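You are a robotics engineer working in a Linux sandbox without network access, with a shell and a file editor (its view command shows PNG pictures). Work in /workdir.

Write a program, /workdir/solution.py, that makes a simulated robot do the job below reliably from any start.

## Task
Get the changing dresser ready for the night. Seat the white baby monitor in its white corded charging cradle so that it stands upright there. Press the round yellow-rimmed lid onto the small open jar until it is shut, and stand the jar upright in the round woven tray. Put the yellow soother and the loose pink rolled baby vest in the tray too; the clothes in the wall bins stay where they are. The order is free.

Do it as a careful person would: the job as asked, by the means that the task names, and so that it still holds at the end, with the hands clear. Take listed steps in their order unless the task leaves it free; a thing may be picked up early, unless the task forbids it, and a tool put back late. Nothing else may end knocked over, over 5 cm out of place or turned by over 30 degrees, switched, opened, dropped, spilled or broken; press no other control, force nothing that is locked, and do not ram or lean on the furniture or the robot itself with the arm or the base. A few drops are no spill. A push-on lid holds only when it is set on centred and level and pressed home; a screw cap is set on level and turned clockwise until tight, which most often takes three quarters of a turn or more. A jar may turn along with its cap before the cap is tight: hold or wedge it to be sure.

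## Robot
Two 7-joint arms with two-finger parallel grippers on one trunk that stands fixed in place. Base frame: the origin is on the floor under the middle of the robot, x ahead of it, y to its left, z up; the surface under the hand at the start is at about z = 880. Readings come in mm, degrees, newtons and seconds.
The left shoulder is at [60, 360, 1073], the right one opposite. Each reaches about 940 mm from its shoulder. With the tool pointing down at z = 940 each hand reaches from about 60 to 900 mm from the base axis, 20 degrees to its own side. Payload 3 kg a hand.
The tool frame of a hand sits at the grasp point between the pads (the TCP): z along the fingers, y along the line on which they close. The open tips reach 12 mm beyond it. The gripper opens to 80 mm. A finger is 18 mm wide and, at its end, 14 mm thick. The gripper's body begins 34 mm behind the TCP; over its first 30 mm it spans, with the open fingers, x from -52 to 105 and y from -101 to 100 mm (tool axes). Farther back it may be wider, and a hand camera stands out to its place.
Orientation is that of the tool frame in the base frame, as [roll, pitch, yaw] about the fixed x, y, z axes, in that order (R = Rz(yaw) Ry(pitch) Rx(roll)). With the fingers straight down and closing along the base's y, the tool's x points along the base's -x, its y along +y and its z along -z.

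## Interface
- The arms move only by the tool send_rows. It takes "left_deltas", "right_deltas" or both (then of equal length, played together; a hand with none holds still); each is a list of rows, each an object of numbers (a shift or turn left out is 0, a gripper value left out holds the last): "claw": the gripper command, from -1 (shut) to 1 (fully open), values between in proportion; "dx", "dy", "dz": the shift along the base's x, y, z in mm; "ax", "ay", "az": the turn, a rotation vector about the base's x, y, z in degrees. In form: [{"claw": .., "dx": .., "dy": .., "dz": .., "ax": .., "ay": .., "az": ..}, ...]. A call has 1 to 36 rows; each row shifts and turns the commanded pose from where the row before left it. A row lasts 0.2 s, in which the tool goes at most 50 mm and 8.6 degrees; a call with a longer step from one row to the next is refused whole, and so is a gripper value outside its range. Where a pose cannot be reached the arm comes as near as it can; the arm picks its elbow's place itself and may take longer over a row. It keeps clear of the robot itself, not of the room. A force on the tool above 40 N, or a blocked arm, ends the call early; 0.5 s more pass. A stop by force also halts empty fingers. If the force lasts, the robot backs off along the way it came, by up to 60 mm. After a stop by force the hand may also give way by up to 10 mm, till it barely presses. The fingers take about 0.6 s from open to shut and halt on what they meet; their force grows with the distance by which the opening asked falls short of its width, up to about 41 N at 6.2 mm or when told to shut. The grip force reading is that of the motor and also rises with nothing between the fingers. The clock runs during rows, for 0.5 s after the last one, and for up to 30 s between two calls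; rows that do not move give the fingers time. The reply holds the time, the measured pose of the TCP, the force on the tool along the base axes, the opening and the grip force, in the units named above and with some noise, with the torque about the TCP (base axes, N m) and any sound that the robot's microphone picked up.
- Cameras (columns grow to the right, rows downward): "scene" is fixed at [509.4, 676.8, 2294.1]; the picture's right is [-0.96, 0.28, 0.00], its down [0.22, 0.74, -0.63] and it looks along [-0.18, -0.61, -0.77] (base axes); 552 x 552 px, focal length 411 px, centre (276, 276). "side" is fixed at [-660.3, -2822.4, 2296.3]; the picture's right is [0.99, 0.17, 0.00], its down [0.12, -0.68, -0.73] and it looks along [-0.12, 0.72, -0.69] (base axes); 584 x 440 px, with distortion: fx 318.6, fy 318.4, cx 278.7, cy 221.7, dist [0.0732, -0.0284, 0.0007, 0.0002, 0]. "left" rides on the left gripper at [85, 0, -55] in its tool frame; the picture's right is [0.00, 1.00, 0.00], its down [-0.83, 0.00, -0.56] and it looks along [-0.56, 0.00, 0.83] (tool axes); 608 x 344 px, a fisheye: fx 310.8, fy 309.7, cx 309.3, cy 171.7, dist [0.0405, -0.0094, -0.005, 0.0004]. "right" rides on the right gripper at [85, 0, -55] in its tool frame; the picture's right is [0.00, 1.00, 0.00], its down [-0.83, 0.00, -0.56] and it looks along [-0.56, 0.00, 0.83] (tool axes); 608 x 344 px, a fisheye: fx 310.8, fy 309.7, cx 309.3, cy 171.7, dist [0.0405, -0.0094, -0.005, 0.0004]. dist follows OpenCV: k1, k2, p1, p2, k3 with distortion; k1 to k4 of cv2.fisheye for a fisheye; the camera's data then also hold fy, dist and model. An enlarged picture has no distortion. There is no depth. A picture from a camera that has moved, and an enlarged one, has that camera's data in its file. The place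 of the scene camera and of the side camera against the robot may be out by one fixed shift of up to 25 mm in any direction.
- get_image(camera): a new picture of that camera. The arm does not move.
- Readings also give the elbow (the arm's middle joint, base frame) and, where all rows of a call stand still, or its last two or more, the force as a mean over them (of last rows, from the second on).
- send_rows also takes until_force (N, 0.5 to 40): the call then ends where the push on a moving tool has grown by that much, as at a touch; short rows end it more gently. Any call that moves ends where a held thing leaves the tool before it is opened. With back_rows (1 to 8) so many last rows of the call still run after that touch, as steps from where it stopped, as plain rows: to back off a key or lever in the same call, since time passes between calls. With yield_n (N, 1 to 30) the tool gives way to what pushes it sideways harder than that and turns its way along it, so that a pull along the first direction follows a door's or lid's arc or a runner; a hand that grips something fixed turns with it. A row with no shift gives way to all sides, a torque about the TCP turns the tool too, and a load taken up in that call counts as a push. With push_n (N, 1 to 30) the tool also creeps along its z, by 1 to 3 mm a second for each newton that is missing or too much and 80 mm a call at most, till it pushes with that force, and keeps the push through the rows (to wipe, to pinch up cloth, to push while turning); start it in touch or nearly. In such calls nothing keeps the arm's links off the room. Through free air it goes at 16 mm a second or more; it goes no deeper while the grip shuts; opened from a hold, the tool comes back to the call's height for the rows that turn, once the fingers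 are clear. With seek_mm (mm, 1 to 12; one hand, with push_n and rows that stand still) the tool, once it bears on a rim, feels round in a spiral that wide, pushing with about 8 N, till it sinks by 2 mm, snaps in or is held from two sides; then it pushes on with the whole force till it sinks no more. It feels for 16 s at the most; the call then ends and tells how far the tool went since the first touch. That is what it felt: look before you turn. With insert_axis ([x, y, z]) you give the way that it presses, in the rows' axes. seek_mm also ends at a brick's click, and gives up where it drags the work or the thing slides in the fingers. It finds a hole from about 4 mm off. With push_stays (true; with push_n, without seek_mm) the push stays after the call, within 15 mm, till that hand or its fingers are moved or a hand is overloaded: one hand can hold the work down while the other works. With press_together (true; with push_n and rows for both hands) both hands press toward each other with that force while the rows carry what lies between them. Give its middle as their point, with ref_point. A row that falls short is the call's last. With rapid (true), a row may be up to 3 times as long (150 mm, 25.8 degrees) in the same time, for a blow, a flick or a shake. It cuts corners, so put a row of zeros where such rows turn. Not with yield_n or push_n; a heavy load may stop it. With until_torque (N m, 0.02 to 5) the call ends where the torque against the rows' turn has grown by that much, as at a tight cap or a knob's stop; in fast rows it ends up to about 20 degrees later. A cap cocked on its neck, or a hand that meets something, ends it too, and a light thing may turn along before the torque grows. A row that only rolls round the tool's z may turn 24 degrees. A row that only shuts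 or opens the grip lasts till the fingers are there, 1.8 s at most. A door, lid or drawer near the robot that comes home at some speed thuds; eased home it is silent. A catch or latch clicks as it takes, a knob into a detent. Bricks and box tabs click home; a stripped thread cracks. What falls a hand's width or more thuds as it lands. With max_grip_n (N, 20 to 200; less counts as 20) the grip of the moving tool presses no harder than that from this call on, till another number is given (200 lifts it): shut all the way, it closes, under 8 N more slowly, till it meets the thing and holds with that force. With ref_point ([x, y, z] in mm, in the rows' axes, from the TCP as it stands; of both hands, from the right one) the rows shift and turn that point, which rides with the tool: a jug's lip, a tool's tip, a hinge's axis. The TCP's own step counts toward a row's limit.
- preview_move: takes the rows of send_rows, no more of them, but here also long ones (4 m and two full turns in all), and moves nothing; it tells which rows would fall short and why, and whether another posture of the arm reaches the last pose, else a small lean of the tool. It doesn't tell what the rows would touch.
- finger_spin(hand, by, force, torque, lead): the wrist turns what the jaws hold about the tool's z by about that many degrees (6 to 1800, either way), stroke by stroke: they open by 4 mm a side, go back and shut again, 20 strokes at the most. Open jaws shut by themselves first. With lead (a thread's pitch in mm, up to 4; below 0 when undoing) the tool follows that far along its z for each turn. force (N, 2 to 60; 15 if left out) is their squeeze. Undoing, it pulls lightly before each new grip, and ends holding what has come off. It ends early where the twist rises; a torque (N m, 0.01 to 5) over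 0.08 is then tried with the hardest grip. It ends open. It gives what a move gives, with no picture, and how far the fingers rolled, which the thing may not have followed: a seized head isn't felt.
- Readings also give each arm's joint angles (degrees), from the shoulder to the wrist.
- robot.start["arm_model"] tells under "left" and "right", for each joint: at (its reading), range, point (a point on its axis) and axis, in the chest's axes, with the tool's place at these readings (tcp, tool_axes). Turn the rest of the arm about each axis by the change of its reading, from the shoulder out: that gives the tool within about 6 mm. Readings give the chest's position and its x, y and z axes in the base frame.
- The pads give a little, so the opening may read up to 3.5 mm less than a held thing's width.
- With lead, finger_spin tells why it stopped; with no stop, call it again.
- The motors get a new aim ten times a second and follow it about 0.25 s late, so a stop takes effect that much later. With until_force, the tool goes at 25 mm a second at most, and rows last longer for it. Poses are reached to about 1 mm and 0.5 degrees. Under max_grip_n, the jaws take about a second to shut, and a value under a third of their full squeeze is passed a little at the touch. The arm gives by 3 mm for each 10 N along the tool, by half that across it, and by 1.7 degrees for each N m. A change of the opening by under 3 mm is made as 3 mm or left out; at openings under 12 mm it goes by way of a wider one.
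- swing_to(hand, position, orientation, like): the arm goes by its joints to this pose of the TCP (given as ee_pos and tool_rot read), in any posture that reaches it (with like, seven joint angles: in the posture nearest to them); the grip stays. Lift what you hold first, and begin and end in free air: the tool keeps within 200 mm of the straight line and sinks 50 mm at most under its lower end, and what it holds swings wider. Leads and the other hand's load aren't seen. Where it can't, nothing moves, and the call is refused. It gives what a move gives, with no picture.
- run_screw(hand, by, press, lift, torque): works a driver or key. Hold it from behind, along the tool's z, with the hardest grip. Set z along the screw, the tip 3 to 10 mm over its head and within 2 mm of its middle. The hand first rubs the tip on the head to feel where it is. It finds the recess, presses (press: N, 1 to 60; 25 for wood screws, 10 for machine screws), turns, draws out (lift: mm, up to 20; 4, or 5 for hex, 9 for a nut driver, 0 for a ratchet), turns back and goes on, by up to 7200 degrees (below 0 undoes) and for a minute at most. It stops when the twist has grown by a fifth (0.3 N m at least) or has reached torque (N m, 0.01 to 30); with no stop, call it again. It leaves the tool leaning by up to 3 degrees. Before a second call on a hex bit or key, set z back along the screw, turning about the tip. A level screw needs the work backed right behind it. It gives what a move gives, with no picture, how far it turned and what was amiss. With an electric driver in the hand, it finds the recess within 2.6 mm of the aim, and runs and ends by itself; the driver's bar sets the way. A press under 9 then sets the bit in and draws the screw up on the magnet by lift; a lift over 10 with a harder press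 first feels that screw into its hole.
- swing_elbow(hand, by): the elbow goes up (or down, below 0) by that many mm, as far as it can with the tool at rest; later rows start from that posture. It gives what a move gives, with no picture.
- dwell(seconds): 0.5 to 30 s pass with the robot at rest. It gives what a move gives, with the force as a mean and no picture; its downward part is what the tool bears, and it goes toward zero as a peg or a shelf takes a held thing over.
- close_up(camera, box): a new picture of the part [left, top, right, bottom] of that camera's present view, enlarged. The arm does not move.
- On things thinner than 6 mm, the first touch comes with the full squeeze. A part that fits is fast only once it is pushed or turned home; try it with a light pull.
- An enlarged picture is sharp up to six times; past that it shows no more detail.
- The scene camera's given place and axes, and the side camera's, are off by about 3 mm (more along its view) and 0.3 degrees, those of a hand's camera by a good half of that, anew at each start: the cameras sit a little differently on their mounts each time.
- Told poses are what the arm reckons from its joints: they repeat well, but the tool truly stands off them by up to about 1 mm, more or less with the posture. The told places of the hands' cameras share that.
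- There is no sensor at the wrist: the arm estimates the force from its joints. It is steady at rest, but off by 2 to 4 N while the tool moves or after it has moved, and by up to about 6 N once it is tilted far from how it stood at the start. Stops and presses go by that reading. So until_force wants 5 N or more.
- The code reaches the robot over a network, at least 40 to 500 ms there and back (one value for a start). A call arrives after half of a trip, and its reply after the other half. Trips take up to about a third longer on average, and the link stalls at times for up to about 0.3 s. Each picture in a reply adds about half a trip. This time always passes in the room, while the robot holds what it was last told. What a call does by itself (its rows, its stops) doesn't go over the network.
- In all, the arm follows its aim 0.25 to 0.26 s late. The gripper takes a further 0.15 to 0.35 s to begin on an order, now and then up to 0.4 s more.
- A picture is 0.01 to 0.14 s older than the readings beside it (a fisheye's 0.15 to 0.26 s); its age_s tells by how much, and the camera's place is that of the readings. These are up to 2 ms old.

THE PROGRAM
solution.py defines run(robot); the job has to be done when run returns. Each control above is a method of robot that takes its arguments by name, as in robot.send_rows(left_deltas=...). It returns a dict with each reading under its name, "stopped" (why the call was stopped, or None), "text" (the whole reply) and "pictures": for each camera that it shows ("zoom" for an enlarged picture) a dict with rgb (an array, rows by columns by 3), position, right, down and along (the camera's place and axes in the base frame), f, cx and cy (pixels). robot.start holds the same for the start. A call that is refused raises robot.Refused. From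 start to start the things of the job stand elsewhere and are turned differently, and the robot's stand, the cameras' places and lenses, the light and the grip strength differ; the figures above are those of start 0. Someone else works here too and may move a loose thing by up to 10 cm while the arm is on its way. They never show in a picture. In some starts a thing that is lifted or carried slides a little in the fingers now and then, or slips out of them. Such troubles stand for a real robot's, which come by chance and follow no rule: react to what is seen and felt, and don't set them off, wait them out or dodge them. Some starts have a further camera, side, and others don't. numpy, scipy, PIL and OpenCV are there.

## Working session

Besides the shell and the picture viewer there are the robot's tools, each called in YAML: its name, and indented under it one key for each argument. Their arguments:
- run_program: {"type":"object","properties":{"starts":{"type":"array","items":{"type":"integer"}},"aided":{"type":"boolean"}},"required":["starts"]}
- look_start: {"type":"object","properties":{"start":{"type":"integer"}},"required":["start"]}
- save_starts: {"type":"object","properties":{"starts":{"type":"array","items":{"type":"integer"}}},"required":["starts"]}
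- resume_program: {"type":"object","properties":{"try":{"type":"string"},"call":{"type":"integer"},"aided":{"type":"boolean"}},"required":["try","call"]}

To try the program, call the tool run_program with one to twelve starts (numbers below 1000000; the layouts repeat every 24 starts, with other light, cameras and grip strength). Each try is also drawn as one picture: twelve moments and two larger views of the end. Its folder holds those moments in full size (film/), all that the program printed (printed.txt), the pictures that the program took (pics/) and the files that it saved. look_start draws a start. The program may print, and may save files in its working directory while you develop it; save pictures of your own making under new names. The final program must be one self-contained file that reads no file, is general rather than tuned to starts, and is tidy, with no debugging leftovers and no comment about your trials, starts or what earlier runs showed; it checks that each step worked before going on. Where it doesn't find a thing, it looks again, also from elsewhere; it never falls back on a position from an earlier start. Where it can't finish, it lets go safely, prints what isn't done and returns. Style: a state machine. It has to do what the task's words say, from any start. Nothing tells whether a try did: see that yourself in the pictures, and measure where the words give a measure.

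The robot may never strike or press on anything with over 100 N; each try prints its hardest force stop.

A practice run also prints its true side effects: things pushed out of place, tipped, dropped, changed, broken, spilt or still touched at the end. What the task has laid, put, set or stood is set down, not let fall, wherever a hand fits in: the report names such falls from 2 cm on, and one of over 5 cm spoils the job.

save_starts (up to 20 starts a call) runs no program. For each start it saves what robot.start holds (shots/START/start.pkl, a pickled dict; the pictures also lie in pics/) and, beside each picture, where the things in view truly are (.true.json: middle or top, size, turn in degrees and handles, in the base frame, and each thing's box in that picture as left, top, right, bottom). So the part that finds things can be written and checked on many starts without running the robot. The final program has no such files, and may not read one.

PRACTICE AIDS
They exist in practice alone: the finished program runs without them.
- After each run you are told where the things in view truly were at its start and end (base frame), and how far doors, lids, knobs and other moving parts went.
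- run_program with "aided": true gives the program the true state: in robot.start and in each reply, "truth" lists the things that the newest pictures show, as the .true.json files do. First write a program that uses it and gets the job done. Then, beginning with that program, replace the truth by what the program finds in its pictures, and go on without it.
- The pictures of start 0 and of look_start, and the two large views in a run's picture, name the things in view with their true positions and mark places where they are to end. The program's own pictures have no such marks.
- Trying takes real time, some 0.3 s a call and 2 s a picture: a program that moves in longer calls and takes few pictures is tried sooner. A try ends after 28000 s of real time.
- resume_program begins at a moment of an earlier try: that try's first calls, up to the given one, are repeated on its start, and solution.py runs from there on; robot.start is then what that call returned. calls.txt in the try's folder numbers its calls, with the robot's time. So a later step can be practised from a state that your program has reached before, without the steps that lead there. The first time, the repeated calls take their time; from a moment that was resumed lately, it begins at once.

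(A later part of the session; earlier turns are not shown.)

```bash
cd /workdir && ls && wc -l src/*.py tools/*.py && cat tools/build.sh && cat tools/dev.py
```

```text
core.py
pics
runs
shots
solution.py
src
start0
tools
view
  127 src/a_head.py
  132 src/b_things.py
  229 src/c_vision.py
   87 src/d_body.py
  169 src/e_scene.py
  142 src/f_hand.py
  191 src/g_plan.py
  313 src/h_job.py
   42 tools/base.py
   53 tools/cam.py
   14 tools/colmap.py
   76 tools/dev.py
    3 tools/ed.py
   63 tools/fake.py
   13 tools/ikcheck.py
   10 tools/list.py
   12 tools/m2.py
   20 tools/mont.py
    8 tools/show.py
   41 tools/tv.py
   15 tools/tv2.py
   20 tools/tv3.py
   14 tools/tv4.py
   12 tools/tv5.py
   29 tools/tv6.py
 1835 total
#!/bin/bash
cd /workdir; cat src/[a-y]_*.py > core.py
if [ "$1" = final ]; then cp core.py solution.py; elif [ -n "$1" ]; then cat core.py "$@" > solution.py; fi


# ---- development logging
import pickle, time, traceback
np.set_printoptions(suppress=True, linewidth=200)
LOG = []
TRUTH = {}
NAMES = {"monitor": "baby monitor", "cradle": "monitor cradle", "jar": "clay mask jar", "shut jar": "clay mask jar", "lid": "lid",
         "soother": "soother", "vest": "rolled baby vest", "tray": "seagrass tray"}
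def _f(a, d=1): return "[" + " ".join(f"{x:.{d}f}" for x in np.ravel(a)) + "]"
class Tap:
    def __init__(s, r):
        s._r = r; s.start = r.start; s.Refused = r.Refused; s.n = 0; s.truth = r.start.get("truth", []); s.pic = None
    def __getattr__(s, k):
        f = getattr(s._r, k)
        def call(**kw):
            s.n += 1
            try: r = f(**kw)
            except s.Refused as e:
                print(f"  #{s.n} {k} REFUSED {e}"); raise
            if k == "get_image": s.truth = r.get("truth", []); s.pic = r["pictures"]
            elif k == "preview_move":
                if "fall short" in r["text"]: print(f"  #{s.n} preview:", r["text"][:300])
            elif "t" in r:
                h = kw.get("hand") or ("left" if "left_deltas" in kw else "right")
                st = stance_of(frame(r[h + "_ee_pos"], *r[h + "_tool_rot"][::-1]))
                heard = [l for l in r["text"].splitlines() if "heard" in l]
                print(f"  #{s.n} t{r['t']:.0f} {k[:9]} {h[0]} n{len(kw.get(h + '_deltas', []))} uf{kw.get('until_force', '-')} {_f(st)} w{r[h + '_gripper_width']} g{r[h + '_finger_force']} F{_f(r[h + '_force'], 0)} J{_f(r[h + '_joint angles'], 0)}",
                      (r["stopped"] or "")[:140].replace("the force on the tool changed by as much as was asked", "TOUCH").split(";")[0], *heard)
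            return r
        return call
_fit = fit
FITS = []
def fit(picture, kind, pose, blind, *a, **k):
    s = _fit(picture, kind, pose, blind, *a, **k); FITS.append((kind, s)); return s
class Dev(Job):
    def look(self, hand, data=None):
        before = copy.deepcopy(self.scene); load = hand.load; wood = hand.wood; FITS.clear()
        super().look(hand, data)
        sc = self.scene; out = ""
        T = {t["name"]: t for t in self.robot.truth if t.get("centre", [0, 0, 2000])[2] < 1130}
        for n in sc.names:
            fs = [s for k, s in FITS if k is KINDS[n]]
            held = hand.load is not None and hand.load.name == n
            if not fs and not (n in sc.lost): continue
            out += f" | {'*' * held}{n[:6]}"
            if fs: s = max(fs, key=lambda s: s.score); out += f" s{s.score:.2f}v{s.seen:.1f}"
            if n in sc.lost and not held: out += " LOST"; continue
            if n not in before.poses or np.linalg.norm(sc.middle(n) - before.middle(n)) > 8 and not held: out += f" @{_f(sc.middle(n), 0)}y{heading(sc.poses[n]):.0f}"
            if sc.poses[n][2, 2] < 0.995: out += f" tilt{angle_between(sc.poses[n][:3, 2], UP):.0f}"
            if NAMES[n] in T:
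                t = T[NAMES[n]]; c = apply(sc.poses[n], (KINDS[n].points.min(0) + KINDS[n].points.max(0)) / 2)
                out += f" e{_f((c - t['centre'])[:3 if held else 2])}" + (f"T{t['tilt']}" if t.get("tilt", 0) else "")
            if held: out += f" in{_f(hand.load.pose[:3, 3])}"
        print(f"  #{self.robot.n} look {hand.side[0]}{out}")
        LOG.append(dict(n=self.robot.n, side=hand.side, scene=before, after=copy.deepcopy(sc), load=load, load_after=hand.load, wood=wood, reading={k: v for k, v in hand.reading.items() if k.startswith(hand.side)},
                        error=hand.camera_error, truth=self.robot.truth, data={k: v for k, v in (data or self.robot.pic[hand.side]).items() if k != "rgb"}))
def _wrap(name):
    def state(self):
        print(name.upper()); t = time.process_time(); r = getattr(Job, name)(self); m = self.move
        if name == "choose" and r is State.APPROACH:
            print(f"  MOVE {m.name} {m.hand.side} cost {m.cost:.1f} w{m.grip.width} {_f(m.pick, 0)} -> {_f(m.place, 0)} {'STAGE' * int(m.goal.spots[0][2] == TABLE)} cpu{time.process_time() - t:.1f}")
        return r
    setattr(Dev, name, state)
for _s in State:
    if _s is not State.DONE: _wrap(_s.name.lower())
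def _plain(x):
    if isinstance(x, Scene): return dict(x.__dict__)
    if isinstance(x, tuple): return tuple(x)
    return x
def run(robot):
    job = Dev(Tap(robot))
    try: job.run()
    except Exception: print(traceback.format_exc())
    print("camera errors", [None if h.camera_error is None else _f(h.camera_error) for h in job.hands], "tries", dict(job.tries))
    pickle.dump([{k: _plain(v) for k, v in e.items()} for e in LOG], open("log.pkl", "wb"))
```

```bash
cd /workdir && cat src/a_head.py src/b_things.py
```

```text
"""Get the changing dresser ready for the night.

The hand cameras find the things by colour and fit their known shapes to the pictures.  A planner
picks the hand, the grip and the way that keep clear of everything, and a state machine works
through the jobs, looking again before and after every step.  Units: mm, degrees, newtons.
"""
import copy
import itertools
from collections import Counter, namedtuple
from enum import Enum, auto
from functools import cached_property

import cv2
import numpy as np
from numpy.lib.stride_tricks import sliding_window_view
from scipy.spatial.transform import Rotation

TABLE = 880.0
HANDS = ("left", "right")
UP = np.array([0.0, 0.0, 1.0])


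# ---------------------------------------------------------------------------------- geometry

def frame(position=(0, 0, 0), yaw=0.0, pitch=0.0, roll=0.0):
    pose = np.eye(4)
    pose[:3, :3] = Rotation.from_euler("xyz", [roll, pitch, yaw], degrees=True).as_matrix()
    pose[:3, 3] = position
    return pose


def apply(pose, points):
    """Points of a frame (or of a stack of frames) in the parent's axes."""
    points = np.asarray(points, float)
    shift = pose[..., :3, 3] if points.ndim == 1 else pose[..., None, :3, 3]
    return points @ np.swapaxes(pose[..., :3, :3], -1, -2) + shift


def inverse(pose):
    return np.linalg.inv(pose)


def shifted(pose, by):
    return frame(by) @ pose


def turned(pose, rotation, about):
    """The pose turned by a rotation vector about a point."""
    turn = np.eye(4)
    turn[:3, :3] = Rotation.from_rotvec(rotation, degrees=True).as_matrix()
    turn[:3, 3] = about - turn[:3, :3] @ about
    return turn @ pose


def angle_between(a, b):
    return np.degrees(np.arccos(np.clip(a @ b / np.linalg.norm(a) / np.linalg.norm(b), -1, 1)))


def heading(pose):
    """Yaw of a frame whose y axis is about level."""
    return np.degrees(np.arctan2(-pose[..., 0, 1], pose[..., 1, 1]))


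def wrapped(angle):
    return (angle + 180) % 360 - 180


def lathe(profile, x=0.0, y=0.0, sides=48):
    """Vertices of a body of revolution from its (radius, height) pairs."""
    around = np.linspace(0, 2 * np.pi, sides, endpoint=False)
    return np.array([(x + r * np.cos(a), y + r * np.sin(a), z) for r, z in profile for a in around])


def block(low, high, radius=0.0):
    """Vertices of a box with rounded edges."""
    low, high = np.array(low, float), np.array(high, float)
    ways = np.array([w for w in itertools.product((0, 1, 2), repeat=3) if max(w) == 2], float)
    ways /= np.linalg.norm(ways, axis=1, keepdims=True)
    corners = np.array(list(itertools.product((-1, 1), repeat=3)))[:, None]
    points = (low + high) / 2 + corners * ((high - low) / 2 - radius + radius * ways)
    return np.unique(points.reshape(-1, 3).round(3), axis=0)


def shell(low, high, spacing):
    """Points spread over the faces of a box."""
    axes = [np.linspace(a, b, int(np.ceil(abs(b - a) / spacing)) + 1) for a, b in zip(low, high)]
    grid = np.array(list(itertools.product(*axes)))
    return grid[((grid == low) | (grid == high)).any(axis=1)]



def tool_pose(stance):
    """Tool poses from stances (x, y, z, yaw, tilt): with tilt the fingers swing forward from down."""
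    stance = np.asarray(stance, float)
    yaw, tilt = np.radians(stance[..., 3]), np.radians(stance[..., 4])
    ahead = np.stack([np.cos(yaw), np.sin(yaw), 0 * yaw], axis=-1)
    cos, sin = np.cos(tilt)[..., None], np.sin(tilt)[..., None]
    pose = np.zeros(stance.shape[:-1] + (4, 4))
    pose[..., :3, 0] = -cos * ahead - sin * UP
    pose[..., :3, 1] = np.cross(UP, ahead)
    pose[..., :3, 2] = sin * ahead - cos * UP
    pose[..., :3, 3] = stance[..., :3]
    pose[..., 3, 3] = 1
    return pose


def stance_of(pose, near_yaw=0.0):
    tilt = np.degrees(np.arctan2(-pose[2, 0], -pose[2, 2]))
    return np.r_[pose[:3, 3], near_yaw + wrapped(heading(pose) - near_yaw), tilt]


def raised(stance, by):
    return stance + np.array([0, 0, by, 0, 0])


def sampled(stances, step, turn):
    """Stances along a chain of straight legs, at most `step` mm and `turn` degrees apart."""
    legs = []
    for start, end in zip(stances, stances[1:]):
        count = max(np.linalg.norm((end - start)[:3]) / step, np.linalg.norm((end - start)[3:]) / turn, 1)
        legs.append(np.linspace(start, end, int(np.ceil(count)) + 1)[1:])
    return legs


def backed(stance, by):
    """The stance drawn back along the fingers."""
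    return stance - by * tool_pose(stance)[..., :3, 2] @ np.eye(3, 5)

# ------------------------------------------------------------------------- the things and the room

# A convex piece of a thing as a camera sees it; a patch has a colour but no outline to fit.
# It shows only where the direction to the camera, times `facing`, is more than `least`.
Part = namedtuple("Part", "points colour patch facing least", defaults=(False, UP, -2.0))
# A box to keep `pad` away from; `rounded` makes it a cylinder and `wall` a hollow one.
Solid = namedtuple("Solid", "low high pad rounded wall", defaults=(False, 0.0))
# A way to hold a thing, in its own frame: grasp point, width, and the hand's yaws and tilts.
Grip = namedtuple("Grip", "point width yaws tilts cost", defaults=(0.0,))
# Ways a thing comes to rest, as (pitch, roll, step of the yaws that look different).
Rest = namedtuple("Rest", "pitch roll step")

ANY_YAW = tuple(range(0, 360, 15))
TRAY_FLOOR = 6.0
TRAY_INNER = 135.0
SEAT = np.array([6.0, 0.0, 28.0])
LID_HOME = 43.0


class Kind:
    """What a thing looks like, what room it takes and how it is held.  Its origin is under it."""

    def __init__(self, parts, solids, rests, grips=(), squeeze=30, rough=1.2, upright=False):
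        self.parts, self.solids, self.rests = parts, solids, rests
        self.grips, self.squeeze, self.rough = grips, squeeze, rough
        self.upright = upright
        self.points = np.vstack([part.points for part in parts])
        body = parts[0].points
        self.middle = (body.min(axis=0) + body.max(axis=0)) / 2
        self.round = rests[0].step == 360

    def resting(self, rest, x, y, yaw, floor):
        """The pose with the thing's middle over (x, y) and its lowest point on the floor."""
        pose = frame(yaw=yaw) @ frame(pitch=rest.pitch, roll=rest.roll)
        middle = apply(pose, self.middle)
        return shifted(pose, (x - middle[0], y - middle[1], floor - self.lowest(pose)))

    @cached_property
    def skin(self):
        """Points spread over the thing, to tell what it would touch."""
        points = []
        for solid in self.solids:
            (x, y, _), radius = np.add(solid.low, solid.high) / 2, (solid.high[0] - solid.low[0]) / 2
            rings = [(radius, z) for z in np.linspace(solid.low[2], solid.high[2], 3)]
            points.append(lathe(rings, x, y, 12) if solid.rounded else shell(solid.low, solid.high, 24))
        return np.vstack(points)

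    def parts_shown(self, pose, camera):
        local = apply(inverse(pose), camera)
        sights = [local - part.points.mean(axis=0) for part in self.parts]
        return [part for part, sight in zip(self.parts, sights)
                if sight @ part.facing > part.least * np.linalg.norm(sight)]

    def lowest(self, pose):
        return apply(pose, self.points)[:, 2].min()


def cylinder(radius, bottom, top, pad, x=0.0, y=0.0, wall=0.0):
    return Solid((x - radius, y - radius, bottom), (x + radius, y + radius, top), pad, True, wall)


def lid_parts(z):
    return [Part(lathe([(35.3, z), (35.3, z + 7.5), (33.5, z + 9.5)]), "yellow"),
            Part(lathe([(25.3, z + 8.0)]), "label", least=0.25)]


JAR_BODY = Part(lathe([(28.5, 0), (31.0, 3), (31.0, 44), (31.6, 45), (31.6, 49)]), "pale")
JAR_GRIPS = [Grip((0, 0, 30), 62, ANY_YAW, (0, 15, -15)), Grip((0, 0, 26), 62, (0, 180), (35, -55), 1.0)]
KINDS = {
    "cradle": Kind(
        [Part(block((-50, -60, 4), (50, 60, 28), 7), "pale"),
         Part(block((36, -39, 24), (50, 39, 60), 4), "pale"),
         Part(block((-51, -12, 11), (-50, 12, 19)), "green", True, (-1, 0, 0), 0.2)],
        [Solid((-50, -60, 0), (50, 60, 28), 4), Solid((36, -39, 28), (50, 39, 60), 3)],
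        [Rest(0, 0, 20)]),
    "tray": Kind(
        [Part(lathe([(150, 0), (151, 24), (149, 48)]), "wicker")],
        [cylinder(153, 0, 48, 4, wall=153 - TRAY_INNER)],
        [Rest(0, 0, 360)], rough=4),
    "jar": Kind(
        [JAR_BODY, Part(lathe([(14, 42)], sides=12), "green", True, least=0.5)],
        [cylinder(32, 0, 49, 6)],
        [Rest(0, 0, 360)],
        JAR_GRIPS, upright=True),
    "lid": Kind(
        lid_parts(0),
        [cylinder(36, 0, 10, 4)],
        [Rest(0, 0, 360)],
        [Grip((0, 0, 13.3), 71, ANY_YAW, (0,))], squeeze=35, upright=True),
    "shut jar": Kind(
        [JAR_BODY] + lid_parts(LID_HOME),
        [cylinder(32, 0, 43, 6), cylinder(36, 43, 53, 6)],
        [Rest(0, 0, 360)],
        JAR_GRIPS, upright=True),
    "monitor": Kind(
        [Part(block((-17, -33, 0), (17, 33, 112), 10), "pale"),
         Part(lathe([(4.7, 112), (4.7, 142)], y=-19.5, sides=12), "blue", least=-0.1)],
        [Solid((-17, -33, 0), (17, 33, 106), 10), cylinder(5, 106, 142, 10, y=-19.5)],
        [Rest(0, 0, 30), Rest(90, 0, 30), Rest(-90, 0, 30), Rest(0, 90, 30), Rest(0, -90, 30)],
        [Grip((0, 8, 96), 34, (-90,), (30, 22, 40)), Grip((0, 8, 96), 34, (90,), (-30, -22, -40), 0.8),
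         Grip((0, 0, 97), 66, (0,), (45,), 2.0), Grip((0, 0, 97), 66, (180,), (45,), 2.0)],
        squeeze=35, upright=True),
    "soother": Kind(
        [Part(block((-18, -25, 0), (18, 25, 3.6), 1.5), "yellow"),
         Part(lathe([(4.5, 4), (4.5, 16)], sides=12), "teat", True, least=0),
         Part(lathe([(4.5, 15), (7.5, 19), (8, 23), (7, 27), (3.5, 31)], sides=12), "teat", True, least=0)],
        [Solid((-18, -25, 0), (18, 25, 4), 4), cylinder(8.5, 4, 31, 5)],
        [Rest(0, 0, 30)],
        [Grip((0, 0, 21), 16, ANY_YAW, (0, 15, 30, -15))], squeeze=20),
    "vest": Kind(
        [Part(block((-34, -24, 0), (34, 24, 45), 17), "pink")],
        [Solid((-33, -23, 0), (33, 23, 45), 4)],
        [Rest(0, 0, 30)],
        [Grip((0, 0, 24), 48, (0, 180), (0, 15, 30, -15))], squeeze=20, rough=2.5),
}

# The furniture in the cradle's frame: x to the wall, y to the left, z up from the dresser's top.
TOP_LOW, TOP_HIGH = np.array([-420.0, -790.0]), np.array([135.0, 145.0])
FURNITURE = [
    Solid((140, -2000, -880), (400, 2000, 1600), 15),       # wall
    Solid((125, 45, 70), (140, 135, 168), 8),               # socket
    Solid((95, 62, 0), (140, 118, 148), 8),                 # plug and cord
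    Solid((-3, -960, 260), (140, -28, 410), 15),            # wall bins
    Solid((-20, 5, 405), (140, 40, 485), 15),               # shelf bracket
    Solid((-65, -1180, 480), (140, 115, 800), 20),          # shelf with its toys
    Solid((-220, -1300, 800), (140, 300, 1600), 20),        # wall cupboards
    Solid((-380, -1200, 0), (-130, -795, 60), 15),          # nappies and wipes
    Solid((-130, -1200, 0), (140, -880, 160), 15),          # wipes warmer
    Solid((-360, 520, 50), (140, 1500, 1100), 20),          # hanging clothes
]
```

```bash
cd /workdir && cat src/c_vision.py src/d_body.py
```

```text
# ------------------------------------------------------------------------------------ vision

WOOD = np.array([0.23, -0.41])     # log(red / green) and log(blue / green) of the dresser's top
SEED_COLOURS = ("pale", "blue", "green", "yellow", "pink", "wicker")
Sighting = namedtuple("Sighting", "pose fill edge seen score")
# Masks of a picture: what is covered, and where a pale thing wouldn't stand out either.
Blind = namedtuple("Blind", "covered murky")


def ramp(value, low, high):
    return np.clip((value - low) / (high - low), 0, 1)


class Picture:
    """One picture of a hand camera: its lens and how far each pixel has each colour."""

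    def __init__(self, data, wood):
        self.rgb = np.asarray(data["rgb"])
        self.position = np.asarray(data["position"], float)
        self.axes = np.array([data["right"], data["down"], data["along"]], float)
        self.focal = np.array([data["f"], data.get("fy", data["f"])], float)
        self.centre = np.array([data["cx"], data["cy"]], float)
        self.fisheye = np.r_[np.asarray(data["dist"])[::-1], 1.0] if data.get("model") == "fisheye" else None
        self.size = np.array(self.rgb.shape[1::-1])
        self.wood = wood

    def project(self, points):
        local = (np.asarray(points, float) - self.position) @ self.axes.T
        if self.fisheye is None:
            return self.centre + self.focal * local[..., :2] / np.maximum(local[..., 2:], 1.0)
        off = np.linalg.norm(local[..., :2], axis=-1, keepdims=True) + 1e-9
        angle = np.minimum(np.arctan2(off, local[..., 2:]), 1.6)
        return self.centre + self.focal * local[..., :2] / off * angle * np.polyval(self.fisheye, angle ** 2)

    def on_level(self, pixel, z):
        """The point at height z that a pixel shows, or None above the horizon."""
        flat = (np.asarray(pixel, float) - self.centre) / self.focal
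        if self.fisheye is None:
            ray = np.r_[flat, 1.0] @ self.axes
        else:
            angle = bent = np.linalg.norm(flat) + 1e-9
            for _ in range(8):
                angle = bent / np.polyval(self.fisheye, angle ** 2)
            ray = np.r_[flat / bent * np.sin(angle), np.cos(angle)] @ self.axes
        reach = (z - self.position[2]) / min(ray[2], -1e-9)
        return self.position + ray * reach if ray[2] < -0.1 and reach > 0 else None

    def pixels_per_mm(self, point):
        return self.focal[0] / np.linalg.norm(point - self.position)

    def contains(self, pixels, margin=0):
        return ((pixels >= margin) & (pixels <= self.size - 1 - margin)).all(axis=-1)

    @cached_property
    def colours(self):
        """Shares from 0 to 1, judged against the wood so that light and colour cast drop out."""
        smooth = cv2.GaussianBlur(self.rgb.astype(np.float32), (0, 0), 0.8) + 4
        chroma = np.log(smooth[..., [0, 2]] / smooth[..., [1]])
        sample = chroma[::4, ::4].reshape(-1, 2)
        for radius in (0.12, 0.08, 0.06):
            near = sample[np.linalg.norm(sample - self.wood, axis=1) < radius]
            if len(near) > 0.15 * len(sample):
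                self.wood = np.clip(np.median(near, axis=0), WOOD - 0.08, WOOD + 0.08)
        red, blue = np.moveaxis(chroma - self.wood.astype(np.float32), -1, 0)
        cool, rosy = 0.88 * blue - 0.47 * red, 0.47 * blue + 0.88 * red
        pink = ramp(rosy, 0.05, 0.15) * ramp(cool, 0.04, 0.14)
        green = ramp(-rosy, 0.07, 0.17) * ramp(-red, 0.12, 0.22)
        yellow = ramp(-rosy, 0.08, 0.24) * ramp(-cool, 0.1, 0.3) * (1 - green)
        pale = np.maximum(ramp(cool, 0.08, 0.24) * (1 - pink), green)
        wicker = ramp(-cool, 0.06, 0.2) * ramp(rosy, -0.2, -0.1)
        dark = ramp(smooth[..., 0] / np.median(smooth[::4, ::4, 0]), 0.75, 0.4) * (1 - wicker)
        return {"pink": pink, "dark": dark, "green": green, "yellow": yellow, "pale": pale,
                "label": np.minimum(1 - yellow, ramp(np.maximum(cool, -2 * red), 0.05, 0.2)),
                "blue": ramp(cool, 0.38, 0.48),
                "teat": ramp(rosy, -0.28, -0.16),
                "wicker": cv2.morphologyEx(wicker, cv2.MORPH_CLOSE, np.ones((5, 5), np.uint8))}

    def outline(self, points):
        """Points along the silhouette of a convex body, a few pixels apart."""
        rays = points - self.position
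        sight = rays.mean(axis=0) / np.linalg.norm(rays.mean(axis=0))
        across = np.cross(sight, self.axes[1])
        across /= np.linalg.norm(across)
        plane = rays @ np.array([across, np.cross(sight, across)]).T / np.maximum(rays @ sight, 1.0)[:, None]
        hull = cv2.convexHull((1000 * plane).astype(np.float32), returnPoints=False).ravel()
        hull = np.r_[hull, hull[0]]
        run = np.r_[0, np.cumsum(np.linalg.norm(np.diff(plane[hull], axis=0), axis=1))]
        steps = np.linspace(0, run[-1], int(np.clip(run[-1] * self.focal[0] / 3, 16, 140)), endpoint=False)
        return np.column_stack([np.interp(steps, run, points[hull, i]) for i in range(3)])

    def paint(self, canvas, points, value=1):
        """Fill the silhouette of a convex body on a canvas of the picture's size."""
        if ((points - self.position) @ self.axes[2]).max() > 0:
            pixels = np.clip(self.project(self.outline(points)), -5000, 5000)
            cv2.fillPoly(canvas, [np.round(pixels * 8).astype(np.int32)], value, shift=3)

    def mask_of(self, bodies, grow=0):
        canvas = np.zeros(self.rgb.shape[:2], np.uint8)
        for points in bodies:
            self.paint(canvas, points)
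        return cv2.dilate(canvas, np.ones((2 * grow + 1, 2 * grow + 1), np.uint8))


def sample(image, pixels):
    pixels = pixels.astype(np.float32)
    return cv2.remap(image, pixels[..., 0], pixels[..., 1], cv2.INTER_LINEAR, borderMode=cv2.BORDER_REPLICATE)


def inside_polygon(pixels, polygon):
    sides = np.roll(polygon, -1, axis=0) - polygon
    offset = pixels[:, None] - polygon
    cross = sides[:, 0] * offset[..., 1] - sides[:, 1] * offset[..., 0]
    return (cross > 0).all(axis=1) | (cross < 0).all(axis=1)


def find_edges(picture, kind, pose, blind, reach):
    """Search across the expected outline, `reach` mm each way, for where the colour ends.

    Returns the visible outline points, their normals and the pixel offsets (NaN without an edge).
    """
    parts = kind.parts_shown(pose, picture.position)
    outlines = [picture.outline(apply(pose, part.points)) for part in parts]
    polygons = [picture.project(points) for points in outlines]
    scale = picture.pixels_per_mm(apply(pose, kind.middle))
    window = int(np.clip(1.25 * kind.rough * scale, 2, 5 * kind.rough))
    span = int(np.clip(reach * scale, 2, 45))
    steps = np.arange(-span - window, span + window + 1)
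    found = [(np.zeros((0, 3)), np.zeros((0, 2)), np.zeros(0))]
    for index, (part, points, pixels) in enumerate(zip(parts, outlines, polygons)):
        if part.patch:
            continue
        hidden = blind.murky if part.colour == "pale" else blind.covered
        tangents = np.roll(pixels, -1, axis=0) - np.roll(pixels, 1, axis=0)
        normals = tangents[:, ::-1] * (1, -1) / (np.linalg.norm(tangents, axis=1, keepdims=True) + 1e-9)
        normals *= np.sign(np.sum(normals * (pixels - pixels.mean(axis=0))))
        keep = picture.contains(pixels, window + 1) & (sample(hidden, (pixels + window * normals)[None])[0] == 0)
        for other, polygon in enumerate(polygons):
            if other > index or (other < index and parts[other].colour == part.colour):
                keep &= ~inside_polygon(pixels + normals, polygon)
        if not keep.any():
            continue
        points, pixels, normals = points[keep], pixels[keep], normals[keep]
        line = pixels[:, None] + steps[:, None] * normals[:, None]
        views = sliding_window_view(sample(picture.colours[part.colour], line), 2 * window + 1, axis=1)
        drop = views[..., :window].mean(axis=2) - views[..., window + 1:].mean(axis=2)
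        blocked = (sample(hidden, line) > 0) | ~picture.contains(line)
        drop[sliding_window_view(blocked, 2 * window + 1, axis=1).any(axis=2)] = 0
        places = steps[window:-window]
        rows, best = np.arange(len(points)), np.argmax(drop - 0.3 * np.abs(places) / span, axis=1)
        view = views[rows, best]
        level = (view - view[:, -1:]) / np.maximum(view[:, :1] - view[:, -1:], 0.1)
        offsets = places[best] - window - 0.5 + np.clip(level, 0, 1).sum(axis=1)
        found.append((points, normals, np.where(drop[rows, best] > 0.35, offsets, np.nan)))
    return tuple(np.concatenate(column) for column in zip(*found))


def freedoms_on_table(kind, pose):
    """Ways a pose may change, as rows of (shift, turn), each scaled by how far it is likely to."""
    ways = [(30, 0, 0, 0, 0, 0), (0, 30, 0, 0, 0, 0)]
    if not (kind.round and abs(pose[2, 2]) > 0.99):
        ways.append((0, 0, 0, 0, 0, 20))
    return np.array(ways, float)


def fit(picture, kind, pose, blind, freedoms=None, reaches=(14, 10, 7, 5, 3, 2, 2)):
    """Move a pose within its freedoms till the thing's outline lies on the picture's edges."""
    freedoms = freedoms_on_table(kind, pose) if freedoms is None else freedoms
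    total = np.zeros(len(freedoms))
    for reach in reaches:
        reach = max(reach, 1.6 * kind.rough)
        points, normals, offsets = find_edges(picture, kind, pose, blind, reach)
        hit = ~np.isnan(offsets)
        if hit.sum() < 6:
            break
        points, normals, offsets = points[hit], normals[hit], offsets[hit]
        middle = apply(pose, kind.middle)
        speeds = freedoms[:, None, :3] + np.cross(np.radians(freedoms[:, None, 3:]), points - middle)
        slopes = ((picture.project(points + 1e-3 * speeds) - picture.project(points)) * normals).sum(axis=2).T / 1e-3
        spread, step = max(0.35 * reach * picture.pixels_per_mm(middle), 0.8), np.zeros(len(freedoms))
        for _ in range(3):
            weights = 1 / (1 + ((offsets - slopes @ step) / spread) ** 2) ** 2 / (3 * spread) ** 2
            step = np.linalg.solve(slopes.T @ (weights[:, None] * slopes) + np.eye(len(freedoms)),
                                   slopes.T @ (weights * offsets) - total)
        total += step
        change = step @ freedoms
        pose = shifted(turned(pose, change[3:], middle), change[:3])
    return judge(picture, kind, pose, blind)


def judge(picture, kind, pose, blind):
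    """How well a pose explains the picture: colours inside, edges around, and the share in view."""
    labels, parts = np.zeros_like(blind.covered), kind.parts_shown(pose, picture.position)
    for index, part in enumerate(parts):
        picture.paint(labels, apply(pose, part.points), index + 1)
    left, top, width, height = cv2.boundingRect(labels)
    box = np.s_[top:top + height, left:left + width]
    shares = []
    for index, part in enumerate(parts):
        hidden = blind.murky if part.colour == "pale" else blind.covered
        shares.append(picture.colours[part.colour][box][(labels[box] == index + 1) & (hidden[box] == 0)])
    shown = sum(map(len, shares))
    if shown < 20:
        return Sighting(pose, 0.0, 0.0, 0.0, 0.0)
    fill = np.concatenate(shares).mean()
    marks = [share.mean() for share in shares[1:] if len(share) > 3]
    offsets = find_edges(picture, kind, pose, blind, 2.5 * kind.rough)[2]
    slack = max(1.2, kind.rough * picture.pixels_per_mm(apply(pose, kind.middle)))
    edge = np.nan_to_num(1 / (1 + (offsets / slack) ** 4)).sum() / (len(offsets) + 2)
    whole = cv2.contourArea(cv2.convexHull(picture.project(apply(pose, kind.points)).astype(np.float32)))
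    score = fill ** 2 * (0.3 + 0.7 * edge) * (0.5 + 0.5 * min(marks + [0.6]) / 0.6)
    return Sighting(pose, fill, edge, min(1.0, shown / max(whole, 1.0)), score)


def blobs(picture, part, region):
    """Middles of the patches of a part's colour that are large enough to be it, largest first."""
    mask = ((picture.colours[part.colour] > 0.5) & region).astype(np.uint8)
    if part.patch:
        mask = cv2.morphologyEx(mask, cv2.MORPH_CLOSE, np.ones((5, 5), np.uint8))
    mask = cv2.morphologyEx(mask, cv2.MORPH_OPEN, np.ones((3, 3), np.uint8))
    contours = cv2.findContours(mask, cv2.RETR_EXTERNAL, cv2.CHAIN_APPROX_SIMPLE)[0]
    face = np.prod(np.sort(np.ptp(part.points, axis=0))[1:])
    for contour in sorted(contours, key=cv2.contourArea, reverse=True)[:6]:
        moments = cv2.moments(contour)
        if moments["m00"] > 8:
            pixel = np.array([moments["m10"], moments["m01"]]) / moments["m00"]
            point = picture.on_level(pixel, TABLE + part.points[:, 2].mean())
            if point is not None and moments["m00"] > 0.12 * face * picture.pixels_per_mm(point) ** 2:
                yield pixel


# ------------------------------------------------------------------------------ the robot's body

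def finger_boxes(opening):
    """Both fingers as boxes in the tool frame: the pads first, then what carries them."""
    boxes = [((-9, 0, -8), (9, 16, 12)), ((-11, 10, -34), (11, 27, -8))]
    return [(np.multiply(low, side) + shift, np.multiply(high, side) + shift)
            for low, high in boxes
            for side, shift in (((1, 1, 1), (0, opening / 2, 0)), ((1, -1, 1), (0, -opening / 2, 0)))]


MOST_TWIST = 75.0       # of the upper arm; past it the shoulder tends to wind up
HAND_BOXES = [((-20, -102, -65), (20, 102, -34)), ((-32, -102, -100), (32, 102, -65)),
              ((-52, -20, -82), (-30, 20, -43)), ((25, -13, -95), (80, 13, -68))]
CAMERA_CORNERS = [(x, y, z) for x, z in ((107, -72), (97, -52), (77, -62), (87, -83)) for y in (-13, 13)]
# Balls (x, y, z, radius) that cover the hand and the last link, in the tool frame.
HAND_BALLS = np.vstack(
    [np.c_[points, np.zeros(len(points))]
     for points in [shell(low, high, 26) for low, high in HAND_BOXES] + [np.array(CAMERA_CORNERS)]]
    + [[(0, 0, z, 47) for z in (-130, -170, -210, -245)], [(0, 55, -142, 36)]])


def pads(opening):
    """The dark finger pads as a thing to fit, in the tool frame."""
    points = np.vstack([block((-9.5, 1, -4.2), (8.7, 9.4, 10)),
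                        lathe([(10, 0.7)], -0.4, 2.9, 12)[:, (0, 2, 1)]]) + (0, opening / 2, 0)
    return Kind([Part(points * (1, side, 1), "dark") for side in (1, -1)], [], [Rest(0, 0, 30)], rough=0.5)


def hand_balls(opening):
    points = np.vstack([shell(low, high, 20) for low, high in finger_boxes(opening)])
    return np.vstack([np.c_[points, np.zeros(len(points))], HAND_BALLS])


class Arm:
    """Kinematics of one arm, for many postures at once."""

    def __init__(self, model, chest):
        self.rest = np.array(model["at"], float)
        self.low, self.high = np.array(model["range"], float).T
        self.points = apply(chest, model["point"])
        self.axes = np.array(model["axis"]) @ chest[:3, :3].T
        self.crosses = np.cross(np.eye(3), self.axes[:, None])
        self.tool = frame(model["tcp"])
        self.tool[:3, :3] = np.array(model["tool_axes"]).T
        self.tool = chest @ self.tool

    def forward(self, joints):
        """The joints' places and axes and the tool's pose."""
        pose, points, axes = np.tile(np.eye(4), (len(joints), 1, 1)), [], []
        for angle, point, axis, cross in zip(np.radians(joints - self.rest).T, self.points, self.axes, self.crosses):
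            points.append(apply(pose, point))
            axes.append(pose[:, :3, :3] @ axis)
            step = np.tile(np.eye(4), (len(joints), 1, 1))
            step[:, :3, :3] += np.sin(angle)[:, None, None] * cross + (1 - np.cos(angle))[:, None, None] * cross @ cross
            step[:, :3, 3] = point - step[:, :3, :3] @ point
            pose = pose @ step
        return np.stack(points, axis=1), np.stack(axes, axis=1), pose @ self.tool

    def follow(self, joints, start, ends, steps=8):
        """Joints after going straight from a stance to each of many, and whether each gets there."""
        joints = np.broadcast_to(joints, (len(ends), 7)).astype(float)
        for share in np.r_[np.repeat(np.linspace(0, 1, steps + 1)[1:], 2), 1, 1, 1]:
            goal = tool_pose(start + share * (ends - start))
            points, axes, tool = self.forward(joints)
            turn = Rotation.from_matrix(goal[:, :3, :3] @ tool[:, :3, :3].transpose(0, 2, 1)).as_rotvec()
            error = np.hstack([(goal - tool)[:, :3, 3] / 300, turn])
            jacobian = np.concatenate([np.cross(axes, tool[:, None, :3, 3] - points) / 300, axes], axis=2)
            for _ in range(2):
                normal = jacobian.transpose(0, 2, 1) @ jacobian + 0.004 * np.eye(6)
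                change = np.clip(np.degrees(jacobian @ np.linalg.solve(normal, error[..., None]))[..., 0], -25, 25)
                jacobian[(joints + change < self.low + 3) | (joints + change > self.high - 3)] = 0
            joints = np.clip(joints + change, self.low + 3, self.high - 3)
        return joints, np.linalg.norm(error, axis=1) < 0.006

    def balls(self, joints):
        """Balls that cover the forearm and the wrist."""
        points = self.forward(joints)[0]
        shares = np.linspace(0, 1, 6)[:, None]
        return points[:, None, 3] + shares * (points[:, None, 4] - points[:, None, 3]), np.full(6, 68.0)

    def strain(self, joints):
        """Grows as joints come near their ends, the wrist comes straight or the upper arm twists."""
        room = np.minimum(joints - self.low, self.high - joints)
        return ((ramp(room, 22, 0) ** 2).sum(axis=1) + 2 * ramp(joints[:, 5], 22, -5)
                + ramp(np.abs(joints[:, 2]), 35, MOST_TWIST))
```

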